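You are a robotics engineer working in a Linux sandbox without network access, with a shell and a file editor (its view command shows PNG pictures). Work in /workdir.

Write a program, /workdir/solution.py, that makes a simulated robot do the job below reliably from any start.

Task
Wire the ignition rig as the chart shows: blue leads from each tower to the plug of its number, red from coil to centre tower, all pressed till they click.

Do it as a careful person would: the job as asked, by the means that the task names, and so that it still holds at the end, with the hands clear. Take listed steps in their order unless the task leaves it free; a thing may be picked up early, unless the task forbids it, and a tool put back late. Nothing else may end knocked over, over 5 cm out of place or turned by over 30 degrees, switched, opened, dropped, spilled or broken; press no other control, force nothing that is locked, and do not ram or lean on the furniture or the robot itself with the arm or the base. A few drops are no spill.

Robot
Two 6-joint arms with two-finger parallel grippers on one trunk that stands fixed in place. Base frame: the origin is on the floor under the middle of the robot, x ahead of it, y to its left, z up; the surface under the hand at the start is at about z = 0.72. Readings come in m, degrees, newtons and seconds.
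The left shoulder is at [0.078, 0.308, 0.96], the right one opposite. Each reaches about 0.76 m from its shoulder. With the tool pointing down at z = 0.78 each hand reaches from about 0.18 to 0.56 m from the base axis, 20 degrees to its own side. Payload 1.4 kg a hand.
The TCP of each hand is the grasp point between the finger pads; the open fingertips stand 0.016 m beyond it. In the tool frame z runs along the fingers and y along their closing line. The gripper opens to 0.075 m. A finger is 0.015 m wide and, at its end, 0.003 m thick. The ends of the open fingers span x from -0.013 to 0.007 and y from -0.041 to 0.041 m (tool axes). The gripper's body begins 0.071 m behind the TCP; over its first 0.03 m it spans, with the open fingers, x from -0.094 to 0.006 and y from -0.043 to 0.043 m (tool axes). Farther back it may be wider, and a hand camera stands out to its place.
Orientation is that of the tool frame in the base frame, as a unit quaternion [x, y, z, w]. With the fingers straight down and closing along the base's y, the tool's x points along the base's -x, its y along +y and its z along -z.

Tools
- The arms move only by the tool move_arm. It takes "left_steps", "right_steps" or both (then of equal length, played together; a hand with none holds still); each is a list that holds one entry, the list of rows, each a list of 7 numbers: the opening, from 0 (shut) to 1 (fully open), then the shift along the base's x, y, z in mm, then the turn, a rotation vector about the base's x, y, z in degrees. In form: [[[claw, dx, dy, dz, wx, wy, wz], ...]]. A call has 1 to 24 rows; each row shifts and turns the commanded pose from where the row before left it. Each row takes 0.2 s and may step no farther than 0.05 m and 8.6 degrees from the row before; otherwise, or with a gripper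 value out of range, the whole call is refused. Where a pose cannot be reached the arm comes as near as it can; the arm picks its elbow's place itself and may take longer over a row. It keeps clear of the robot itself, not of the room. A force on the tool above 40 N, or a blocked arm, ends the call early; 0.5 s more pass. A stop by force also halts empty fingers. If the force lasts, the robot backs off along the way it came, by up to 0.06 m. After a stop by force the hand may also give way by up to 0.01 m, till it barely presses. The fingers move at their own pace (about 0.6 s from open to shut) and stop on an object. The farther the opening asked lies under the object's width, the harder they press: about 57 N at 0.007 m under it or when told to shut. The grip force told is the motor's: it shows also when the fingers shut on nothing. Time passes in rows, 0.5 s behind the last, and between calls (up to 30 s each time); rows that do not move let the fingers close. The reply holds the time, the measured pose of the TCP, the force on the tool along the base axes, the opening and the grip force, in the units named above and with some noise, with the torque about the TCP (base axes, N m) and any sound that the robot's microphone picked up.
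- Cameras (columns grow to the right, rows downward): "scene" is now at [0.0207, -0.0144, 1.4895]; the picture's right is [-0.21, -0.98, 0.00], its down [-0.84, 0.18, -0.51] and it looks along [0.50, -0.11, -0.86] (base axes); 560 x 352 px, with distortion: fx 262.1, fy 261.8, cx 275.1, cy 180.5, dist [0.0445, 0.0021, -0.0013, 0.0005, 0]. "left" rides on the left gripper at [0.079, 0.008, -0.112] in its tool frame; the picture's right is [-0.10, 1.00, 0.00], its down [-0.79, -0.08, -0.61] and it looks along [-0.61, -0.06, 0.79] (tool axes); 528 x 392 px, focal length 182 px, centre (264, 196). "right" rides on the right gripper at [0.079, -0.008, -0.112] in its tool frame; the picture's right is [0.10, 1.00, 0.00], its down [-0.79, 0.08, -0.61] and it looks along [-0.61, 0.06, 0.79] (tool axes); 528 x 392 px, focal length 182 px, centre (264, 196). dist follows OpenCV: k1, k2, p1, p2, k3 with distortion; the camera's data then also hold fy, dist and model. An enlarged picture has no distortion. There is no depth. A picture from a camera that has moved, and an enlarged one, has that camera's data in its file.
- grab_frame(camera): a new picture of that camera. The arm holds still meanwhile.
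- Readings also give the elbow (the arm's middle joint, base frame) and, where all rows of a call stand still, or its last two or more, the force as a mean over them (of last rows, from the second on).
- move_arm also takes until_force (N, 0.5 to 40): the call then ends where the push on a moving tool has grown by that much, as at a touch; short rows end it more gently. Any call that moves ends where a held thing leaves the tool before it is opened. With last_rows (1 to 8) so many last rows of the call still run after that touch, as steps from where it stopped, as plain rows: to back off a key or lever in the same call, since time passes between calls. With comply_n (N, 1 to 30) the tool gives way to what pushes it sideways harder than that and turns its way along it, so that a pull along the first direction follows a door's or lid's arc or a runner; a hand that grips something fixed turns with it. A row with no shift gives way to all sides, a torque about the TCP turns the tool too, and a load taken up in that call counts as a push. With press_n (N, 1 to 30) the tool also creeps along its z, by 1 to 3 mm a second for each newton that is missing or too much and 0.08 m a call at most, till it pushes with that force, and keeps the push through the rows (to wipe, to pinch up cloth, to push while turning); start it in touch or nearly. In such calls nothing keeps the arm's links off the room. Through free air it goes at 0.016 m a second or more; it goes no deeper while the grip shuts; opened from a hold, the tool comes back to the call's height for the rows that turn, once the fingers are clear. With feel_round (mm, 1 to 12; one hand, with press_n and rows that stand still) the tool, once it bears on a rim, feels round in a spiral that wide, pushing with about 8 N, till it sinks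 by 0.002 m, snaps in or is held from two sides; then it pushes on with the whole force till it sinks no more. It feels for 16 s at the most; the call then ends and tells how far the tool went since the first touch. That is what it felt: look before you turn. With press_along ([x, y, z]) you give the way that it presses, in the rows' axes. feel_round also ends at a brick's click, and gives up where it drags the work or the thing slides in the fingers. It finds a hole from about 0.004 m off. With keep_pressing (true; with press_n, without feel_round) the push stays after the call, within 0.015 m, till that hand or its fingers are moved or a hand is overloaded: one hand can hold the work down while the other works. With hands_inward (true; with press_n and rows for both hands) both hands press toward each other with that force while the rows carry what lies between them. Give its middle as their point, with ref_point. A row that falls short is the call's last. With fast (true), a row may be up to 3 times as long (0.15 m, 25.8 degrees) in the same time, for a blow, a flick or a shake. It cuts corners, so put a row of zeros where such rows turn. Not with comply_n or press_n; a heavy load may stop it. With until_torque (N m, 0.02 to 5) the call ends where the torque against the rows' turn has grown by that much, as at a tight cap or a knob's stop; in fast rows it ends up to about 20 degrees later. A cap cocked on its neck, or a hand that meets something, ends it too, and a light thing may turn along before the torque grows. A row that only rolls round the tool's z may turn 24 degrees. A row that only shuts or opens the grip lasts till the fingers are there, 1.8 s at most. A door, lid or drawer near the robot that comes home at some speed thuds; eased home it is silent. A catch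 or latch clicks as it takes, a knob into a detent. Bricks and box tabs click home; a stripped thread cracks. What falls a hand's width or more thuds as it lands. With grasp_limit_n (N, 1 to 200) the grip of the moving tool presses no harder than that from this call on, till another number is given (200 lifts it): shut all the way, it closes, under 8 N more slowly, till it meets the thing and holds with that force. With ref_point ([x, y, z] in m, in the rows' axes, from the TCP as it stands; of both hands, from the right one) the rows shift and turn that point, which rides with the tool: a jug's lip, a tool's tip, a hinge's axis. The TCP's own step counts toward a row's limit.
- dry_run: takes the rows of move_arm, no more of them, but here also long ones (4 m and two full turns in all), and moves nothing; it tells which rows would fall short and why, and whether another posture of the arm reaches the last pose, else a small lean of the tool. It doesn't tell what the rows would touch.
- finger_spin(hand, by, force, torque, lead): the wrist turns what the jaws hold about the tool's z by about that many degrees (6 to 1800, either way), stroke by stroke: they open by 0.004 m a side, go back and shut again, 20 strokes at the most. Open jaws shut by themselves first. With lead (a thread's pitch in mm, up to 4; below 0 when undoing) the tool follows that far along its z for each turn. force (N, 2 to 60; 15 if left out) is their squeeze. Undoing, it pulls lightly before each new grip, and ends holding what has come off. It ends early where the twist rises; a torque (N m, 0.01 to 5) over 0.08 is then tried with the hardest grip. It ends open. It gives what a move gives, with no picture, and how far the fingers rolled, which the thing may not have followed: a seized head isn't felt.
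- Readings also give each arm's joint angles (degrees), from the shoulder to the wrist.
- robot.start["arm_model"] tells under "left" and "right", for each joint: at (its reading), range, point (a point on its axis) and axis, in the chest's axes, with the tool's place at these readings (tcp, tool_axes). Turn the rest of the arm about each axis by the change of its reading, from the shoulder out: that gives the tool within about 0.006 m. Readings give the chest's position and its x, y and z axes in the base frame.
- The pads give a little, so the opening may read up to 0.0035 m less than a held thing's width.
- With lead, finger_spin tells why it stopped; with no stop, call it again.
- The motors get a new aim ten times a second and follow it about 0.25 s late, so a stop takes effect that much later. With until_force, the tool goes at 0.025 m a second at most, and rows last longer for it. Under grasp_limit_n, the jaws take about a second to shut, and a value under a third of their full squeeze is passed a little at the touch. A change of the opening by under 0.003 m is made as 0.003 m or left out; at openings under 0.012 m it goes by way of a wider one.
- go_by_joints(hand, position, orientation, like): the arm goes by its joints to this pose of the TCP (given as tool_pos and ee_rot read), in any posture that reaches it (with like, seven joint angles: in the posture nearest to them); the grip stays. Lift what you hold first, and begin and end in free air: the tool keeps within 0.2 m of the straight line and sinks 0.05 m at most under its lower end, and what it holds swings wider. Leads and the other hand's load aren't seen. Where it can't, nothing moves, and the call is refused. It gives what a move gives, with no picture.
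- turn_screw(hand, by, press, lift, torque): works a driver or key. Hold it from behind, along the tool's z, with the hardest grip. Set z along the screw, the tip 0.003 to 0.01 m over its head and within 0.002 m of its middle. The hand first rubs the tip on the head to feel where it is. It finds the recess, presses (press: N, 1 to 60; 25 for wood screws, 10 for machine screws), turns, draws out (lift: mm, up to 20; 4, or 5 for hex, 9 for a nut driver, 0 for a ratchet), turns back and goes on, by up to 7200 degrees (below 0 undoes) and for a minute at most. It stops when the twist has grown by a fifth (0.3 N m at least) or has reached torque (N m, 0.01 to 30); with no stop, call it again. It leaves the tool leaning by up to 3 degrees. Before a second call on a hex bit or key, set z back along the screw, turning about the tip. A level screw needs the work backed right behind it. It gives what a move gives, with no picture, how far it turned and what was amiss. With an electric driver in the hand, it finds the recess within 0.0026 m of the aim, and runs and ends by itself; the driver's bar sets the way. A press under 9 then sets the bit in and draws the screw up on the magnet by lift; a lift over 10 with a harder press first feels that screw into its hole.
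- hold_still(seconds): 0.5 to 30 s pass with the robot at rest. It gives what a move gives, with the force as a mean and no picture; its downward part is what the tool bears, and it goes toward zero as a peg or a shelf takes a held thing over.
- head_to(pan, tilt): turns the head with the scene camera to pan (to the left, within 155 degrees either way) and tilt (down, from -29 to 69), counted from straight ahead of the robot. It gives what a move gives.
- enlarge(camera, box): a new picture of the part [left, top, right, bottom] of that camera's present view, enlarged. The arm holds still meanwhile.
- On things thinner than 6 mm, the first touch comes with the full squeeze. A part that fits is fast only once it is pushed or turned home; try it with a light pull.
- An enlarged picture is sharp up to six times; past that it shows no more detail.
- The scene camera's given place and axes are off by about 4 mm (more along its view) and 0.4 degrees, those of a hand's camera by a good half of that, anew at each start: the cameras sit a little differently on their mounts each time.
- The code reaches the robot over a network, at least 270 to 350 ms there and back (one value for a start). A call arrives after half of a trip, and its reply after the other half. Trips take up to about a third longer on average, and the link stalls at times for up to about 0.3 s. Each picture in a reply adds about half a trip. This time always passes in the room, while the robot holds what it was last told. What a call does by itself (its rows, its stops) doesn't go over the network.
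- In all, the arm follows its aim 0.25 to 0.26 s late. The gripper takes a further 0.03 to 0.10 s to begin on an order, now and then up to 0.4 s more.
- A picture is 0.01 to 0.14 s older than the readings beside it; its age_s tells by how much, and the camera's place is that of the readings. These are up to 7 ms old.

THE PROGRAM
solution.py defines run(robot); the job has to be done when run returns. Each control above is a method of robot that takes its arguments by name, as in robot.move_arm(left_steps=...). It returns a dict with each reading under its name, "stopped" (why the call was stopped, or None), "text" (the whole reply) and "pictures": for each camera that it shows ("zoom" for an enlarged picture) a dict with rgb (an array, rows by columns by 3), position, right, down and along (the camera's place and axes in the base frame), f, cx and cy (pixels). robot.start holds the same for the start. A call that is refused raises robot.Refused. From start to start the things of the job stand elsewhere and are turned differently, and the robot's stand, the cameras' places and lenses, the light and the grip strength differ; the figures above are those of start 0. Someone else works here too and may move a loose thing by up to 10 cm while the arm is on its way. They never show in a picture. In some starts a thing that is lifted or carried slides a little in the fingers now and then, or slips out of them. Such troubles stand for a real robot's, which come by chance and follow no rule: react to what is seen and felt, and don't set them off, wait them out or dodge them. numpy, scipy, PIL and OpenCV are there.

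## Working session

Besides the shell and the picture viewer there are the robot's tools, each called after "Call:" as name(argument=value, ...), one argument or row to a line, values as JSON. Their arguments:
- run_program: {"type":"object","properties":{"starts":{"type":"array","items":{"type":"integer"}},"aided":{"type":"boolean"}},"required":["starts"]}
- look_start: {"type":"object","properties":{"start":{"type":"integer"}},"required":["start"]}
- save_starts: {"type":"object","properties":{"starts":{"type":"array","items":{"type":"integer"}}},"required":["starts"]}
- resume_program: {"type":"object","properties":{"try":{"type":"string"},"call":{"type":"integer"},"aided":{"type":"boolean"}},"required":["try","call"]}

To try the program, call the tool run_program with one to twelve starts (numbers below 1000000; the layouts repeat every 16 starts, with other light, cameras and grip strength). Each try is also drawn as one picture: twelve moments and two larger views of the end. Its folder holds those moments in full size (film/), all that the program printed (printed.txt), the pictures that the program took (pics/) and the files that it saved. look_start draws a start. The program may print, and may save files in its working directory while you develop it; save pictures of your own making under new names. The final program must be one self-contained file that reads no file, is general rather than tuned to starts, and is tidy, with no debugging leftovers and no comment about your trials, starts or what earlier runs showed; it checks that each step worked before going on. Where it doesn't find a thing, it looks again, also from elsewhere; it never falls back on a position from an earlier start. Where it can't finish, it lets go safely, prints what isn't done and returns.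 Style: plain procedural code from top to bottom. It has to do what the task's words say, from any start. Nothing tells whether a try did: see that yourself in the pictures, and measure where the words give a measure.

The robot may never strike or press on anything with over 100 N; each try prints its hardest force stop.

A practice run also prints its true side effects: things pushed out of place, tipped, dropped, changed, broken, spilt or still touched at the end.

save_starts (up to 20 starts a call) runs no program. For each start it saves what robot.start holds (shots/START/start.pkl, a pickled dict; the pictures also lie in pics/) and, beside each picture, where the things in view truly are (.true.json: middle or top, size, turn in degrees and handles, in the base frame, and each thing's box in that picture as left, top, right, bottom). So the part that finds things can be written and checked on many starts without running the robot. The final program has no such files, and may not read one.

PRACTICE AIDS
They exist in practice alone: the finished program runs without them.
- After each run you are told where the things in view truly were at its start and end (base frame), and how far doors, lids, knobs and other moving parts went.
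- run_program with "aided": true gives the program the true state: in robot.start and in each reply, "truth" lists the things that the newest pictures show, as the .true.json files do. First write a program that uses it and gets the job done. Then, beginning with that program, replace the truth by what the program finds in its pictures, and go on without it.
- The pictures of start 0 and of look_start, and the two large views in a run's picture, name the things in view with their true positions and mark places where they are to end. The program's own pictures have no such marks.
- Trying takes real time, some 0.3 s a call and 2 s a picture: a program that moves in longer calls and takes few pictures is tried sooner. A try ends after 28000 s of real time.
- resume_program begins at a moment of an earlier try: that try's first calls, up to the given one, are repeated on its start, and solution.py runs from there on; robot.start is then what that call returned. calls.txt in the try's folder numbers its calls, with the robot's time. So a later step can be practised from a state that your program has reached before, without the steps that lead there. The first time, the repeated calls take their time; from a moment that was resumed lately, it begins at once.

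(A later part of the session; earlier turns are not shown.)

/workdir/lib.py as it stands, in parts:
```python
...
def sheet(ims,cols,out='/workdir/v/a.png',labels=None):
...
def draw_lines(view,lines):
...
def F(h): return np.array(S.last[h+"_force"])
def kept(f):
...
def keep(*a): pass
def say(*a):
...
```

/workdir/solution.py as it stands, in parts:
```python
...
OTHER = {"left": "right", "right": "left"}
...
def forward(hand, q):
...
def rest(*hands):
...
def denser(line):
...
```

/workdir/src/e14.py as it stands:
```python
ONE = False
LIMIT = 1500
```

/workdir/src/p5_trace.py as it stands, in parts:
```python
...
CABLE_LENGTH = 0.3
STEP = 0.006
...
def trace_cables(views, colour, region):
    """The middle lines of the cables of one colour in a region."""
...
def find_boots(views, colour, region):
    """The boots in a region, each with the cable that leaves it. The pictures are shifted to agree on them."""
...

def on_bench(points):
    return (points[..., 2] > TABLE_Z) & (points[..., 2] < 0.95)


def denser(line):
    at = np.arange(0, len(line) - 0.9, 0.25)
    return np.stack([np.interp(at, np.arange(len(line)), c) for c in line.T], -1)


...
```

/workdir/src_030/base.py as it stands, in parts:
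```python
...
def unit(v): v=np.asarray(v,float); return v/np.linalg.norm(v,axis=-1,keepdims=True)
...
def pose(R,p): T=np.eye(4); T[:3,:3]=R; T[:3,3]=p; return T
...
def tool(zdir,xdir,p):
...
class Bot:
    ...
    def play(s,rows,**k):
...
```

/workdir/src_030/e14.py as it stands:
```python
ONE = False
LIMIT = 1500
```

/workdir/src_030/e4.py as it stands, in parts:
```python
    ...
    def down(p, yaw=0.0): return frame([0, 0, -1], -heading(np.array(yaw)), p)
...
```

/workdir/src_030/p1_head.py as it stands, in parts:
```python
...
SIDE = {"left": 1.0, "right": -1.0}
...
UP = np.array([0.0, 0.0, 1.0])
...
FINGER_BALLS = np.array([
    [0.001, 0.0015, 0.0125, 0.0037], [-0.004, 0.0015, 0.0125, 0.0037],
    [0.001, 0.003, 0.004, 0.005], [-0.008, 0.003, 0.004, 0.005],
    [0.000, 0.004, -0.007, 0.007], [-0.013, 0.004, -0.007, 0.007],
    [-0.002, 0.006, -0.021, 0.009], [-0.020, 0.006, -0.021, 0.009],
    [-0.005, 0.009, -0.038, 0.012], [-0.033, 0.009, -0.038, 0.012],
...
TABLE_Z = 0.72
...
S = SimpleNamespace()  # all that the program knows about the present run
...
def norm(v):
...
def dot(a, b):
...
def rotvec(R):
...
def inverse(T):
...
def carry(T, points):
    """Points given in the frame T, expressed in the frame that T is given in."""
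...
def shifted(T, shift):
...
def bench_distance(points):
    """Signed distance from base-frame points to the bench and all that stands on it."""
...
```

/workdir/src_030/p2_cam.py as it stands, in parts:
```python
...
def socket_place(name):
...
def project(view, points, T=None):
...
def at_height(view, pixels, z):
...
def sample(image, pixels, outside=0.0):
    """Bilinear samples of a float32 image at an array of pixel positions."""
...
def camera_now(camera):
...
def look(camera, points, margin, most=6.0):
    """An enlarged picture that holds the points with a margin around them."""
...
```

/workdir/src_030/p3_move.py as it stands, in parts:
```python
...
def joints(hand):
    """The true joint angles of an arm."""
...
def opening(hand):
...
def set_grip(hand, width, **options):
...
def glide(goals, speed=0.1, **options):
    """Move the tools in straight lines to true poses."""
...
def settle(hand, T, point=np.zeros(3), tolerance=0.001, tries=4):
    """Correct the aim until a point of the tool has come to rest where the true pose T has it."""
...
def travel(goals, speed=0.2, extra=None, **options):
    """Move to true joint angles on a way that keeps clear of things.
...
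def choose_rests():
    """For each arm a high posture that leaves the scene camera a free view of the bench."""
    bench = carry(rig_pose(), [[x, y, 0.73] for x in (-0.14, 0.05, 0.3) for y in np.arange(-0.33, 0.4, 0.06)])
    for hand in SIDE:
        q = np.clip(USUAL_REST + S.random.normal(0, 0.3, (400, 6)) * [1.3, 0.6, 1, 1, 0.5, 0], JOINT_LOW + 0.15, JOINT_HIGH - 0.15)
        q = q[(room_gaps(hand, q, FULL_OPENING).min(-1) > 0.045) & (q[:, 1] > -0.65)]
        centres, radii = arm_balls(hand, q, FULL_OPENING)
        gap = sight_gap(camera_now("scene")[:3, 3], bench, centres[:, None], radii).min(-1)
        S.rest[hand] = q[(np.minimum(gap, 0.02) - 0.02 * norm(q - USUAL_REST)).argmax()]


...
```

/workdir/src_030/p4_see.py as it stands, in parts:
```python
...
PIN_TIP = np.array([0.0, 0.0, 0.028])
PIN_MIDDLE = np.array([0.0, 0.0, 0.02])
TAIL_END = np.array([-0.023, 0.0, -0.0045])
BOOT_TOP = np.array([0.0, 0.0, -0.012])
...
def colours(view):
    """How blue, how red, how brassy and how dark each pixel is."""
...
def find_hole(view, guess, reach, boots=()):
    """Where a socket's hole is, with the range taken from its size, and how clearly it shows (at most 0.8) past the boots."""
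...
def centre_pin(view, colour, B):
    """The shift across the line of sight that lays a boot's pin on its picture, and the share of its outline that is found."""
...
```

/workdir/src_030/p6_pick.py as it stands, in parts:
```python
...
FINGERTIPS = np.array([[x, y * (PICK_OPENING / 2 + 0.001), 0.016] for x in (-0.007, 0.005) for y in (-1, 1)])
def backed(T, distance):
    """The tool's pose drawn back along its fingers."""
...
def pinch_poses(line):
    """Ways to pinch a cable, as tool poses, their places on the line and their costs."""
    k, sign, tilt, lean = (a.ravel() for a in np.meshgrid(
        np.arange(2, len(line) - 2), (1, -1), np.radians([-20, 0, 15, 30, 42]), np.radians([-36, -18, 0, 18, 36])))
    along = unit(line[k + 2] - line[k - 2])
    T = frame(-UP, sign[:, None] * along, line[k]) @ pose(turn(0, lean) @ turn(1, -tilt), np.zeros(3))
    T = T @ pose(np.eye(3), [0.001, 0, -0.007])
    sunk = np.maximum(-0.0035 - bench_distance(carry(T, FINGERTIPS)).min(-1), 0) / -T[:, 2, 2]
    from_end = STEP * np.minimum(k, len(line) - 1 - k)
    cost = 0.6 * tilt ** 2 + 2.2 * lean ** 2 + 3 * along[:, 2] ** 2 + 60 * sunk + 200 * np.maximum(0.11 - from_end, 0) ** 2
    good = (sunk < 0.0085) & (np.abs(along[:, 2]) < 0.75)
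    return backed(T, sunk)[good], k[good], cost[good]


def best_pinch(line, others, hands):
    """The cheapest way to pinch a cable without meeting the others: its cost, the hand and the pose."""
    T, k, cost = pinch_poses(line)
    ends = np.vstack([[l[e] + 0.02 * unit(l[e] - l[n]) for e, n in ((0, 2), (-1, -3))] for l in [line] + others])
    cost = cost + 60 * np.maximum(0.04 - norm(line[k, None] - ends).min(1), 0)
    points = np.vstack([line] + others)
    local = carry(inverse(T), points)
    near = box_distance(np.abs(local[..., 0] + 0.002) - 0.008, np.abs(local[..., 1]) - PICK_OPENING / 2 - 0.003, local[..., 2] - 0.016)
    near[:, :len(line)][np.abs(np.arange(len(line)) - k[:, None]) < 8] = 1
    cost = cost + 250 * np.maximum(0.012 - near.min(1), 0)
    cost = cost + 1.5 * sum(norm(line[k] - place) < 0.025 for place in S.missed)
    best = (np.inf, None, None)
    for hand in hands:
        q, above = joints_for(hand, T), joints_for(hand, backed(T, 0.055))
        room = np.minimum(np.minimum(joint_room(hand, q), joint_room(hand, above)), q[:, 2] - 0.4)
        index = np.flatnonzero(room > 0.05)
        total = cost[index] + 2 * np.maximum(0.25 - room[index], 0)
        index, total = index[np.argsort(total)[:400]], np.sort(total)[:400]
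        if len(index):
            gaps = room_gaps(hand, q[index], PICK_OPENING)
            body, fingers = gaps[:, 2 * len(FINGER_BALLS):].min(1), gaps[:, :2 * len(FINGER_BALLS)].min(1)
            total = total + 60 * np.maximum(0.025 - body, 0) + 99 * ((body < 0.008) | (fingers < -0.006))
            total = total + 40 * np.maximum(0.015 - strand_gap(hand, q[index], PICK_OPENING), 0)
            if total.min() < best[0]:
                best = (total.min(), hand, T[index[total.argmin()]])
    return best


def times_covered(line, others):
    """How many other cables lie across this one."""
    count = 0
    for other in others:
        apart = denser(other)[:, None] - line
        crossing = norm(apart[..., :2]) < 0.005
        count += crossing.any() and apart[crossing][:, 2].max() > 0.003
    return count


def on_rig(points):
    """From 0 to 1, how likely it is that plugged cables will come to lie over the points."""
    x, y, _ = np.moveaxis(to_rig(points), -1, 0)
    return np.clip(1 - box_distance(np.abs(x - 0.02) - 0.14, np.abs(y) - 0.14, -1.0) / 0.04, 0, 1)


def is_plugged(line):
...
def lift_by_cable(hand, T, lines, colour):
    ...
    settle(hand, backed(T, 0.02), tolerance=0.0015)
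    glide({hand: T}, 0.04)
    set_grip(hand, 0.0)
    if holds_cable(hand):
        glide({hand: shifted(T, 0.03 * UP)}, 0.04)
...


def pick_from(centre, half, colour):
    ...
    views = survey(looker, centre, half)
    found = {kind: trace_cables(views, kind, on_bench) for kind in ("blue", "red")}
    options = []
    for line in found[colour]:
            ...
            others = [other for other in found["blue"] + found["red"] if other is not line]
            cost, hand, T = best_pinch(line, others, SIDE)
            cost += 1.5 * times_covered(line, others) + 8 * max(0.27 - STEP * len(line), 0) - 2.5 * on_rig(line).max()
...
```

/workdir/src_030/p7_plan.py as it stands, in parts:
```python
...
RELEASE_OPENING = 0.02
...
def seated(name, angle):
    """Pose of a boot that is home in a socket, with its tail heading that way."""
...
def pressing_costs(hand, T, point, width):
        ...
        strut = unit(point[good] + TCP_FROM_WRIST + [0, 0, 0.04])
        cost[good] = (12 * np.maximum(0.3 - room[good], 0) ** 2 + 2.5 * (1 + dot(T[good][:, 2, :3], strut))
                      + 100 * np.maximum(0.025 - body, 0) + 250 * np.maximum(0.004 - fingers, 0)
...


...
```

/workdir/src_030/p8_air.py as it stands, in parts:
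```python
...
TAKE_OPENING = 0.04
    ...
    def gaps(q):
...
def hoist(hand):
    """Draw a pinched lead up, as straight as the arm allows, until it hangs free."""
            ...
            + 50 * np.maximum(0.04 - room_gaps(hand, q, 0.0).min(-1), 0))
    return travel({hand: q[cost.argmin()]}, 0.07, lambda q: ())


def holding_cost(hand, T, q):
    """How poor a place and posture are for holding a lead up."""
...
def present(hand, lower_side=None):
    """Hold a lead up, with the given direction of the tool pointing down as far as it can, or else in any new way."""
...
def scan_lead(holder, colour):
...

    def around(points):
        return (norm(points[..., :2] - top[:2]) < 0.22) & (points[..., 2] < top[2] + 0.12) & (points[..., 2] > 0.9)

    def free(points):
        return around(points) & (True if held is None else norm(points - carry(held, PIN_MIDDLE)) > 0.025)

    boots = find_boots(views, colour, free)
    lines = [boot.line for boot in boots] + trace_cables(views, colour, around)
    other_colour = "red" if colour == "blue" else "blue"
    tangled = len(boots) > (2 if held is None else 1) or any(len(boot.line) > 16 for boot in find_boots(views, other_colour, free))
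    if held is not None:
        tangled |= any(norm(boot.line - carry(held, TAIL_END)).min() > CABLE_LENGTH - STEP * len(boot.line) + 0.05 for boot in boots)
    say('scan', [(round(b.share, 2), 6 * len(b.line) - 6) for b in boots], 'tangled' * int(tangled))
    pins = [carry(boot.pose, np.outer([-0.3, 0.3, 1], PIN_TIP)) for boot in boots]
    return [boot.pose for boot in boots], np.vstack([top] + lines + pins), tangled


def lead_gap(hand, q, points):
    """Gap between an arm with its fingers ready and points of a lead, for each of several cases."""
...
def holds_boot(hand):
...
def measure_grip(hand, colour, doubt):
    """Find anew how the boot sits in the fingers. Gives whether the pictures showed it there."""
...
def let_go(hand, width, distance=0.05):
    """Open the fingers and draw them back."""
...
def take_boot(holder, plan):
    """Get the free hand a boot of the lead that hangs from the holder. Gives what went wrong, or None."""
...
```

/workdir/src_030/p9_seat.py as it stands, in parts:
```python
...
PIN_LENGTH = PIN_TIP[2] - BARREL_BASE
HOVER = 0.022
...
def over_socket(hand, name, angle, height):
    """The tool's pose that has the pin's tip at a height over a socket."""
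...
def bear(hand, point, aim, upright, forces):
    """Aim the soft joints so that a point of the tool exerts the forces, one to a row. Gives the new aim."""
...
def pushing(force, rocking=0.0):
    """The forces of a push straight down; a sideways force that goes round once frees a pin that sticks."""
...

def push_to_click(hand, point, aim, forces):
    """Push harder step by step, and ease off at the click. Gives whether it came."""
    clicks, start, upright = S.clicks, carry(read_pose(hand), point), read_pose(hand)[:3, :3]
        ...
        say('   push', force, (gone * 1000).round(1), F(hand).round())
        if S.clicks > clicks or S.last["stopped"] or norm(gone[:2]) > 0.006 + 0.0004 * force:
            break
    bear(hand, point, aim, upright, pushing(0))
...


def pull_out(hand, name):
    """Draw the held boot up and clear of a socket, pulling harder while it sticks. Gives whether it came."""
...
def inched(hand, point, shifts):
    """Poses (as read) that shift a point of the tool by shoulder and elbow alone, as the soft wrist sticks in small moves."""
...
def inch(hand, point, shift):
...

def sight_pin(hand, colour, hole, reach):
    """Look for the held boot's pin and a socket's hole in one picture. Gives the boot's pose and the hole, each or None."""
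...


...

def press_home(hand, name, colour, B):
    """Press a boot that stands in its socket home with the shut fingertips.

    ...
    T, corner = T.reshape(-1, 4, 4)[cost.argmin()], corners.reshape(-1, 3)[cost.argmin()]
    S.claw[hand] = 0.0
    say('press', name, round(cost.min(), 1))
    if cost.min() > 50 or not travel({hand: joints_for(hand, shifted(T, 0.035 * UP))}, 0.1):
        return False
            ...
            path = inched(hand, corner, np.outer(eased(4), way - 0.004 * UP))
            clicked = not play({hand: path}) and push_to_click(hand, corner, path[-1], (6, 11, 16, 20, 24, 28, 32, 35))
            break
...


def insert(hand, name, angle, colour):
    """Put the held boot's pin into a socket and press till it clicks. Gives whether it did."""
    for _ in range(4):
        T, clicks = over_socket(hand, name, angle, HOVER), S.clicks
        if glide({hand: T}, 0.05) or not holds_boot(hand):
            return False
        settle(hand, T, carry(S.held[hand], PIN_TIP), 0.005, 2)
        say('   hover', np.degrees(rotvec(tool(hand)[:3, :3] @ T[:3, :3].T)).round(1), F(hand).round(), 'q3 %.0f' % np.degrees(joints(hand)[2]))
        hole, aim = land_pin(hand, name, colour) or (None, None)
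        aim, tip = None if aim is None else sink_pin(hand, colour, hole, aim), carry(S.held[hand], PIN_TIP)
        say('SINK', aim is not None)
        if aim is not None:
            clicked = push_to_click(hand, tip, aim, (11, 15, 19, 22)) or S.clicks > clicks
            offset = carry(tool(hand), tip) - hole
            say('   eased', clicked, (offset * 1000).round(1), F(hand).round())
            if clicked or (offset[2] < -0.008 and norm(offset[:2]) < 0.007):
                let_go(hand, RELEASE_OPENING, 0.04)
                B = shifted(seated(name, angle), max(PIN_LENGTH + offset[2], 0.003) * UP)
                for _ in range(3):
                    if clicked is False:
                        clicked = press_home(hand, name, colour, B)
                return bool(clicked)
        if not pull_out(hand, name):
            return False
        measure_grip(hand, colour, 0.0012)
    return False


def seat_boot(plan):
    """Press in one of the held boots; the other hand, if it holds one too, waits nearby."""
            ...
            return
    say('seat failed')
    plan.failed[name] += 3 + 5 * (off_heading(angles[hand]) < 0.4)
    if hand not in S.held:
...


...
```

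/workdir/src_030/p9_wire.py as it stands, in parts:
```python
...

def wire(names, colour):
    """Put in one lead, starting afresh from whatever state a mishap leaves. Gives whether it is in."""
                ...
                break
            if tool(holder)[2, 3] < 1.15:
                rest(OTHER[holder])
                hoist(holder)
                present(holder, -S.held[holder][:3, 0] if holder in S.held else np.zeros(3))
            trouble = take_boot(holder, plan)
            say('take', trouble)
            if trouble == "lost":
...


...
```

View /workdir/v/a.png

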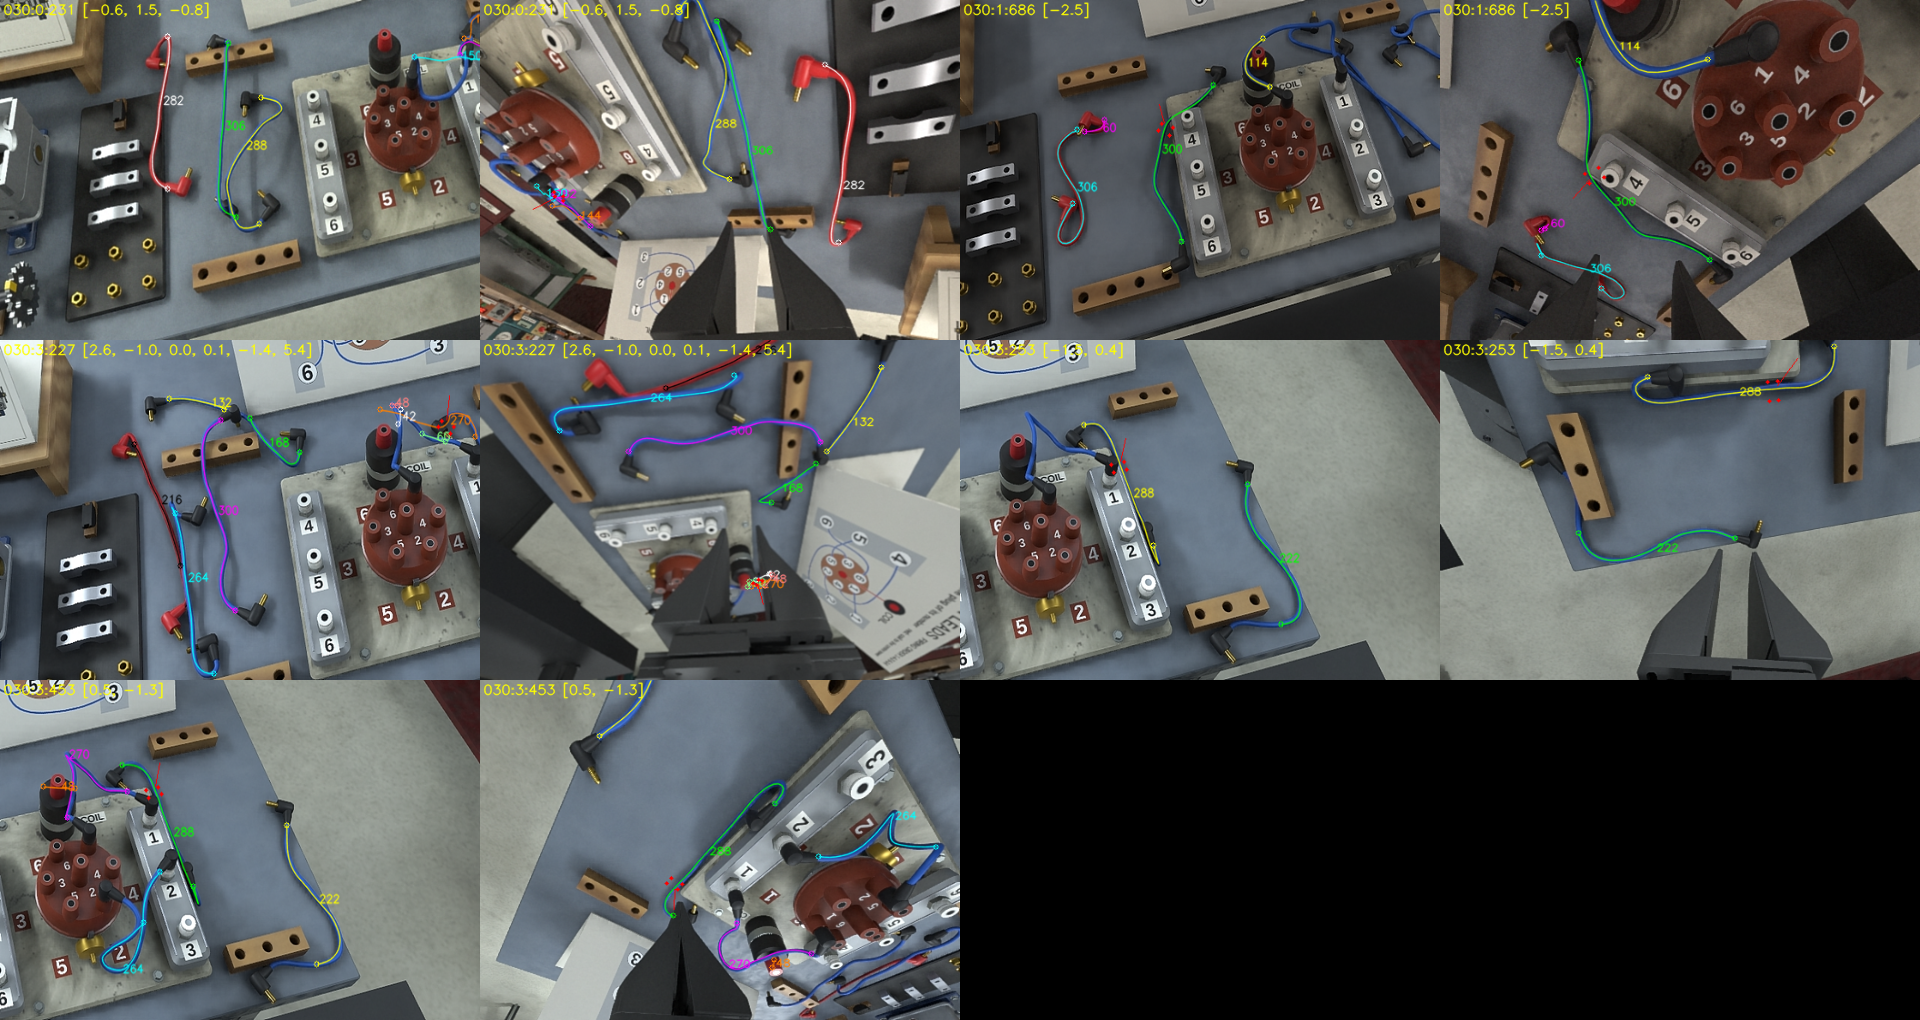

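```bash
cd /workdir && python3 - <<'E'
def sub(p,a,b,new):
    s=open(p).read(); i=s.index(a); j=s.index(b,i) if b else len(s); open(p,'w').write(s[:i]+new+s[j:])
def rep(p,a,b):
    s=open(p).read(); assert s.count(a)==1,(a,s.count(a)); open(p,'w').write(s.replace(a,b))
P='src/p9_seat.py'
sub(P,'def sight_pin','def press_home','''def pin_view(hand, hole):
    return look(hand, np.vstack([hole, carry(tool(hand) @ S.held[hand], np.array([PIN_TIP, TAIL_END, BOOT_TOP]))]), 0.017)


def sight_pin(hand, colour, hole, reach):
    """Find the held boot's pin anew, and a socket's hole in the same picture. Gives the hole, or None."""
    view = pin_view(hand, hole)
    shift, share = centre_pin(view, colour, tool(hand) @ S.held[hand])
    B = shifted(tool(hand) @ S.held[hand], shift * (share > 0.55))
    S.held[hand] = inverse(tool(hand)) @ B
    found, score = find_hole(view, hole, reach, [B])
    keep('pin', view, B, found)
    say('   pin', ((carry(B, PIN_TIP) - found) * 1000).round(1), 'read', ((carry(B, PIN_TIP) - hole) * 1000).round(1), round(score, 2), round(share, 2))
    return found if score > 0.3 else None


def pin_miss(hand, hole):
    """Look at a pin that has been set down. Gives by how much it missed the hole, or None where it has gone in."""
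    view, B = pin_view(hand, hole), tool(hand) @ S.held[hand]
    found, score = find_hole(view, hole, 0.007, [B])
    tip = carry(B, PIN_TIP)
    sight, off = unit(tip - view.T[:3, 3]), tip - (found if score > 0.3 else hole)
    miss = off - sight * off[2] / sight[2]
    brass = sample(colours(view)["brass"], project(view, tip + 0.0007 * unit(B[:3, 2] - sight * dot(sight, B[:3, 2]))))
    ahead = unit(sight * [1, 1, 0])
    behind_rim = dot(miss, ahead) < -0.002 and norm(np.cross(miss, ahead)) < 0.002
    keep('pin', view, B, found)
    say('   land u %.1f v %.1f z %.1f' % (1000 * dot(miss, ahead), 1000 * np.cross(ahead, miss)[2], 1000 * off[2]), round(score, 2), 'brass %.1f' % brass, ((tip - hole) * 1000).round(1), F(hand).round())
    if norm((tip - hole)[:2]) < 0.0065 and ((behind_rim and off[2] < -0.002) or (brass < 0.5 and (behind_rim or score < 0.3))):
        return None
    return miss


def enter(hand, name, colour):
    """Steer the held pin over a socket and set it down, till it goes in. Gives the hole's place and the arm's aim, or None."""
    hole, seen, landings = socket_place(name), False, 0
    bias = 0.001 * unit((camera_now(hand)[:3, 3] - hole) * [1, 1, 0])
    for step in range(20):
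        found = sight_pin(hand, colour, hole, 0.006 if seen else 0.012)
        if found is not None:
            hole, seen = found, True
        if landings == 6 or (step >= 2 and not seen) or not holds_boot(hand):
            break
        tip = carry(S.held[hand], PIN_TIP)
        way = hole + bias - carry(tool(hand), tip)
        if seen and way[2] > -0.012 and norm(way[:2]) < 0.0035:
            path = inched(hand, tip, np.vstack([way * [1, 1, 0.3], way * [1, 1, 0.7], way, way - 0.003 * UP]))
            if play({hand: path}):
                break
            upright = path[-1][:3, :3]
            aim = bear(hand, tip, path[-1], upright, np.vstack([np.outer([-2, -4], UP), pushing(min(7 + 1.5 * landings, 11), 1.5)]))
            miss = pin_miss(hand, hole)
            if miss is None:
                return hole, aim
            bear(hand, tip, aim, upright, pushing(0))
            bias, landings = bias - 0.3 * miss / max(norm(miss) / 0.003, 1), landings + 1
            way = np.maximum(hole - carry(tool(hand), tip), 0) * UP + 0.002 * UP
        if inch(hand, tip, way + 0.007 * UP):
            break
    return None


def shut_empty(hand):
    """Shut the fingers on nothing, drawing farther back as long as they catch something."""
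    for _ in range(4):
        set_grip(hand, 0.0)
        if opening(hand) < 0.002:
            return True
        say('   caught', opening(hand))
        let_go(hand, TAKE_OPENING, 0.03)
    return False


''')
rep(P,'''    S.claw[hand] = 0.0
    say('press', name, round(cost.min(), 1))
    if cost.min() > 50 or not travel(''','''    say('press', name, round(cost.min(), 1))
    if cost.min() > 50 or not shut_empty(hand) or not travel(''')
sub(P,'def insert','def seat_boot','''def insert(hand, name, angle, colour):
    """Put the held boot's pin into a socket and press till it clicks. Gives whether it did."""
    for _ in range(2):
        T, clicks = over_socket(hand, name, angle, HOVER), S.clicks
        if glide({hand: T}, 0.05) or not holds_boot(hand):
            return False
        settle(hand, T, carry(S.held[hand], PIN_TIP), 0.005, 2)
        say('   hover', np.degrees(rotvec(tool(hand)[:3, :3] @ T[:3, :3].T)).round(1), F(hand).round(), 'q3 %.0f' % np.degrees(joints(hand)[2]))
        hole, aim = enter(hand, name, colour) or (None, None)
        say('ENTER', aim is not None)
        if aim is not None:
            tip = carry(S.held[hand], PIN_TIP)
            clicked = push_to_click(hand, tip, aim, (11, 15, 19, 22), 28) or S.clicks > clicks
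            offset = carry(tool(hand), tip) - hole
            say('   eased', clicked, (offset * 1000).round(1), F(hand).round())
            if clicked or (offset[2] < -0.0065 and norm(offset[:2]) < 0.0075):
                let_go(hand, RELEASE_OPENING, 0.06)
                B = shifted(seated(name, angle), max(PIN_LENGTH + offset[2], 0.003) * UP)
                for _ in range(3):
                    if clicked is False:
                        clicked = press_home(hand, name, colour, B)
                return bool(clicked)
        if not pull_out(hand, name) or not measure_grip(hand, colour, 0.0012) or aim is None:
            break
    return False


''')
rep(P,'''def push_to_click(hand, point, aim, forces):
    """Push harder step by step, and ease off at the click. Gives whether it came."""''','''def push_to_click(hand, point, aim, forces, limit):
    """Push harder step by step, till the click or till the force read passes the limit, and ease off. Gives whether it came."""''')
rep(P,'''        if S.clicks > clicks or S.last["stopped"] or norm(gone[:2]) > 0.006 + 0.0004 * force:
''','''        if S.clicks > clicks or S.last["stopped"] or norm(S.last[hand + "_force"]) > limit or norm(gone[:2]) > 0.006 + 0.0004 * force:
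''')
rep(P,"(6, 11, 16, 20, 24, 28, 32, 35))","(6, 11, 16, 20, 24, 27, 30, 33, 36), 37)")
rep(P,"            return\n    say('seat failed')","            return\n    say('seat failed')")
P='src/p7_plan.py'
rep(P,'''cost[good] = (12 * np.maximum(0.3 - room[good], 0) ** 2 + 2.5''','''cost[good] = (12 * np.maximum(0.3 - room[good], 0) ** 2 + 12 * np.maximum(1.05 - q[good][:, 2], 0) ** 2
                      + 2.5''')
P='src/p8_air.py'
sub(P,'    def around(points):','    pins = [carry(boot.pose','''    def around(points):
        near = (norm(points[..., :2] - top[:2]) < 0.22) & (points[..., 2] < top[2] + 0.12) & (points[..., 2] > 0.87)
        near[near] = bench_distance(points[near]) > 0.025
        return near

    def free(points):
        return around(points) & (True if held is None else norm(points - carry(held, PIN_MIDDLE)) > 0.025)

    boots = [boot for boot in find_boots(views, colour, free) if held is None or norm(boot.pose[:3, 3] - held[:3, 3]) > 0.035]
    lines = [line[around(line)] for line in [boot.line for boot in boots] + trace_cables(views, colour, around)]
    lengths = [STEP * np.sum(norm(line[:, None] - np.vstack([top] + lines[:k])).min(1) > 0.012) for k, line in enumerate(lines)]
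    other_colour = "red" if colour == "blue" else "blue"
    tangled = (len(boots) > (2 if held is None else 1) or sum(sorted(lengths)[-2:]) > 1.5 * CABLE_LENGTH
               or any(len(boot.line) > 16 for boot in find_boots(views, other_colour, free)))
    if held is not None:
        tangled |= any(norm(boot.line - carry(held, TAIL_END)).min() > CABLE_LENGTH - STEP * len(boot.line) + 0.05 for boot in boots)
    say('scan', [(round(b.share, 2), 6 * len(b.line) - 6) for b in boots], [int(1000 * l) for l in lengths if l], 'tangled' * int(tangled))
''')
P='src/p6_pick.py'
rep(P,'''    cost = 0.6 * tilt ** 2 + 2.2 * lean ** 2 + 3 * along[:, 2] ** 2 + 60 * sunk + 200 * np.maximum(0.11 - from_end, 0) ** 2
''','''    beside = bench_distance(carry(backed(T, sunk), FINGERTIPS * [1, 1.1, 1]) + 0.008 * UP).min(-1)
    cost = (0.6 * tilt ** 2 + 2.2 * lean ** 2 + 3 * along[:, 2] ** 2 + 60 * sunk + 200 * np.maximum(0.11 - from_end, 0) ** 2
            + 500 * np.maximum(0.004 - beside, 0) + 2 * (beside < 0))
''')
rep(P,'''def best_pinch(line, others, hands):
    """The cheapest way to pinch a cable without meeting the others: its cost, the hand and the pose."""
    T, k, cost = pinch_poses(line)
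''','''def best_pinch(line, others, region):
    """The cheapest way to pinch a cable within a region without meeting the others: its cost, the hand and the pose."""
    T, k, cost = pinch_poses(line)
    cost = cost + 99 * ~region(line[k])
''')
rep(P,"    for hand in hands:\n        q, above","    for hand in SIDE:\n        q, above")
rep(P,'''            total = total + 60 * np.maximum(0.025 - body, 0) + 99 * ((body < 0.008) | (fingers < -0.006))
''','''            shanks = gaps[:, :2 * len(FINGER_BALLS)][:, np.tile(FINGER_BALLS[:, 2] < 0, 2)].min(1)
            total = (total + 60 * np.maximum(0.025 - body, 0) + 400 * np.maximum(0.005 - shanks, 0)
                     + 99 * ((body < 0.008) | (fingers < -0.006)))
''')
rep(P,"    glide({hand: T}, 0.04)\n    set_grip(hand, 0.0)\n","    glide({hand: T}, 0.04, until_force=20)\n    set_grip(hand, 0.0)\n")
rep(P,'''    found = {kind: trace_cables(views, kind, on_bench) for kind in ("blue", "red")}
''','''
    def in_patch(points):
        return (np.abs(points[..., :2] - centre[:2]) < half + 0.03).all(-1) & (points[..., 2] > TABLE_Z) & (points[..., 2] < 0.9)

    found = {kind: trace_cables(views, kind, in_patch) for kind in ("blue", "red")}
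''')
rep(P,"best_pinch(line, others, SIDE)","best_pinch(line, others, in_patch)")
sub('src/p5_trace.py','def on_bench','def denser','')
E
cat > ed.py <<'E'
def sub(p,a,b,new):
    s=open(p).read(); i=s.index(a); j=s.index(b,i) if b else len(s); open(p,'w').write(s[:i]+new+s[j:])
def rep(p,a,b):
    s=open(p).read(); assert s.count(a)==1,(a,s.count(a)); open(p,'w').write(s.replace(a,b))
E
cat > t51.py <<'E'
from lib import *
ims=[];lab=[]
for a in sys.argv[1:]:
    r,s,n=a.split(':')
    f=sorted(f for f in glob.glob(f'runs/{r}_start{s}/keep_*_pick.pkl') if int(f[-13:-9])<=int(n))[-1]
    V,found,options=kept(f)
    centre=at_height(V[0],V[0].size/2,0.73); half=np.array([.2,.15])
    reg=lambda points:(np.abs(points[..., :2] - centre[:2]) < half + 0.03).all(-1) & (points[..., 2] > TABLE_Z) & (points[..., 2] < 0.9)
    opts=[]
    for line in found['blue']:
        if len(line)>10 and not is_plugged(line):
            others=[o for o in found['blue']+found['red'] if o is not line]
            c,h,T=best_pinch(line,others,reg); opts.append((c,T))
    for v in V[:2]:
        im=draw_lines(v,found['blue']+found['red'])
        for c,T in opts:
            if c<50:
                for p in project(v,carry(T,FINGERTIPS)): cv2.circle(im,tuple(p.astype(int)),2,(255,0,0),-1)
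                cv2.line(im,*[tuple(p.astype(int)) for p in project(v,carry(T,np.array([[0,0,0],[0,0,-.05]])))],(255,0,0),1)
        ims.append(cv2.resize(im,(480,340))); lab.append(a+' %s'%[round(float(o[0]),1) for o in opts])
sheet(ims,4,labels=lab)
E
python3 t51.py 030:0:231 030:1:686 030:3:227 030:3:253 030:3:453 030:7:77
```

```text
(no output)
```

View /workdir/v/a.png

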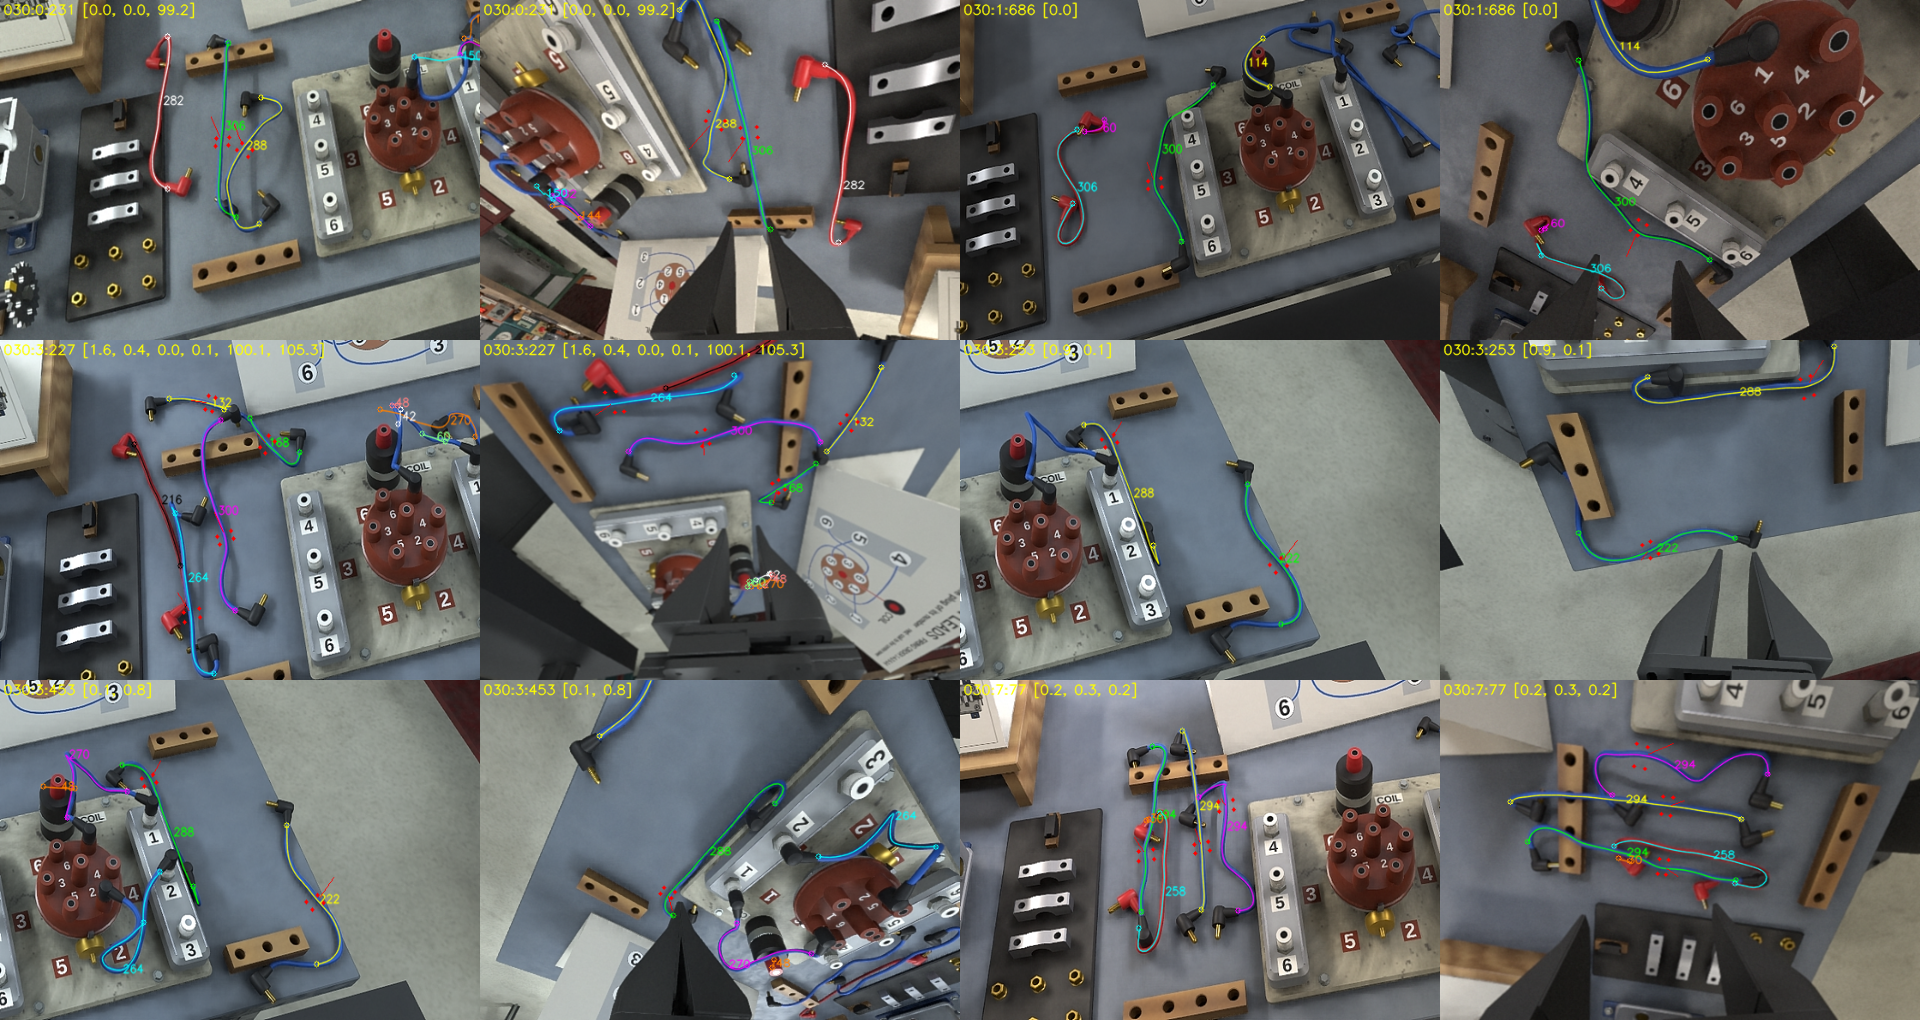

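```bash
cd /workdir && python3 - <<'E'
from ed import *
P='src/p6_pick.py'
sub(P,'def times_covered','def on_rig','''def boot_places(line):
    """About where the boots lie that a traced cable ends in."""
    return np.array([line[end] + 0.02 * unit(line[end] - line[near]) for end, near in ((0, 2), (-1, -3))])


def times_covered(line, others):
    """How many other cables lie across a lead; those under it, which its pins may rake up, count less."""
    count = 0.0
    for other in others:
        apart, to_boots = denser(other)[:, None] - line, denser(other)[:, None] - boot_places(line)
        crossing = norm(apart[..., :2]) < 0.005
        count += max(0.3 + 0.7 * (apart[crossing][:, 2].max() > 0.003) if crossing.any() else 0,
                     0.8 * ((norm(to_boots[..., :2]) < 0.022) & (to_boots[..., 2] > 0.002)).any())
    return count


''')
rep(P,"    ends = np.vstack([[l[e] + 0.02 * unit(l[e] - l[n]) for e, n in ((0, 2), (-1, -3))] for l in [line] + others])\n","    ends = np.vstack([boot_places(other) for other in [line] + others])\n")
P='src/p9_wire.py'
rep(P,'''            if tool(holder)[2, 3] < 1.15:
                rest(OTHER[holder])
                hoist(holder)
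                present(holder, -S.held[holder][:3, 0] if holder in S.held else np.zeros(3))
            trouble = take_boot(holder, plan)
''','''            trouble = "lost" if tool(holder)[2, 3] < 1.15 and not raise_lead(holder) else take_boot(holder, plan)
''')
rep(P,'''def wire(names, colour):''','''def raise_lead(hand):
    """Lift the lead that a hand holds and hold it up. Gives False where it is caught on something."""
    rest(OTHER[hand])
    pops, start = S.pops, joints(hand)
    if (not hoist(hand) and S.last["stopped"]) or S.pops > pops:
        S.missed.append(forward(hand, start)[:3, 3])
        travel({hand: start}, 0.07, lambda q: ())
        return False
    present(hand, -S.held[hand][:3, 0] if hand in S.held else np.zeros(3))
    return True


def wire(names, colour):''')
rep('src/p8_air.py',"    return travel({hand: q[cost.argmin()]}, 0.07, lambda q: ())\n\n\ndef holding_cost","    return travel({hand: q[cost.argmin()]}, 0.07, lambda q: ())\n\n\ndef holding_cost")
E
printf 'ONE = False\nLIMIT = 800\n' > src/e14.py; ./mk.sh src/p[1-9]_*.py src/dev_tail.py src/e14.py; python3 -m pyflakes solution.py 2>/dev/null | head; python3 -c "import solution"
```

```text
(no output)
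```

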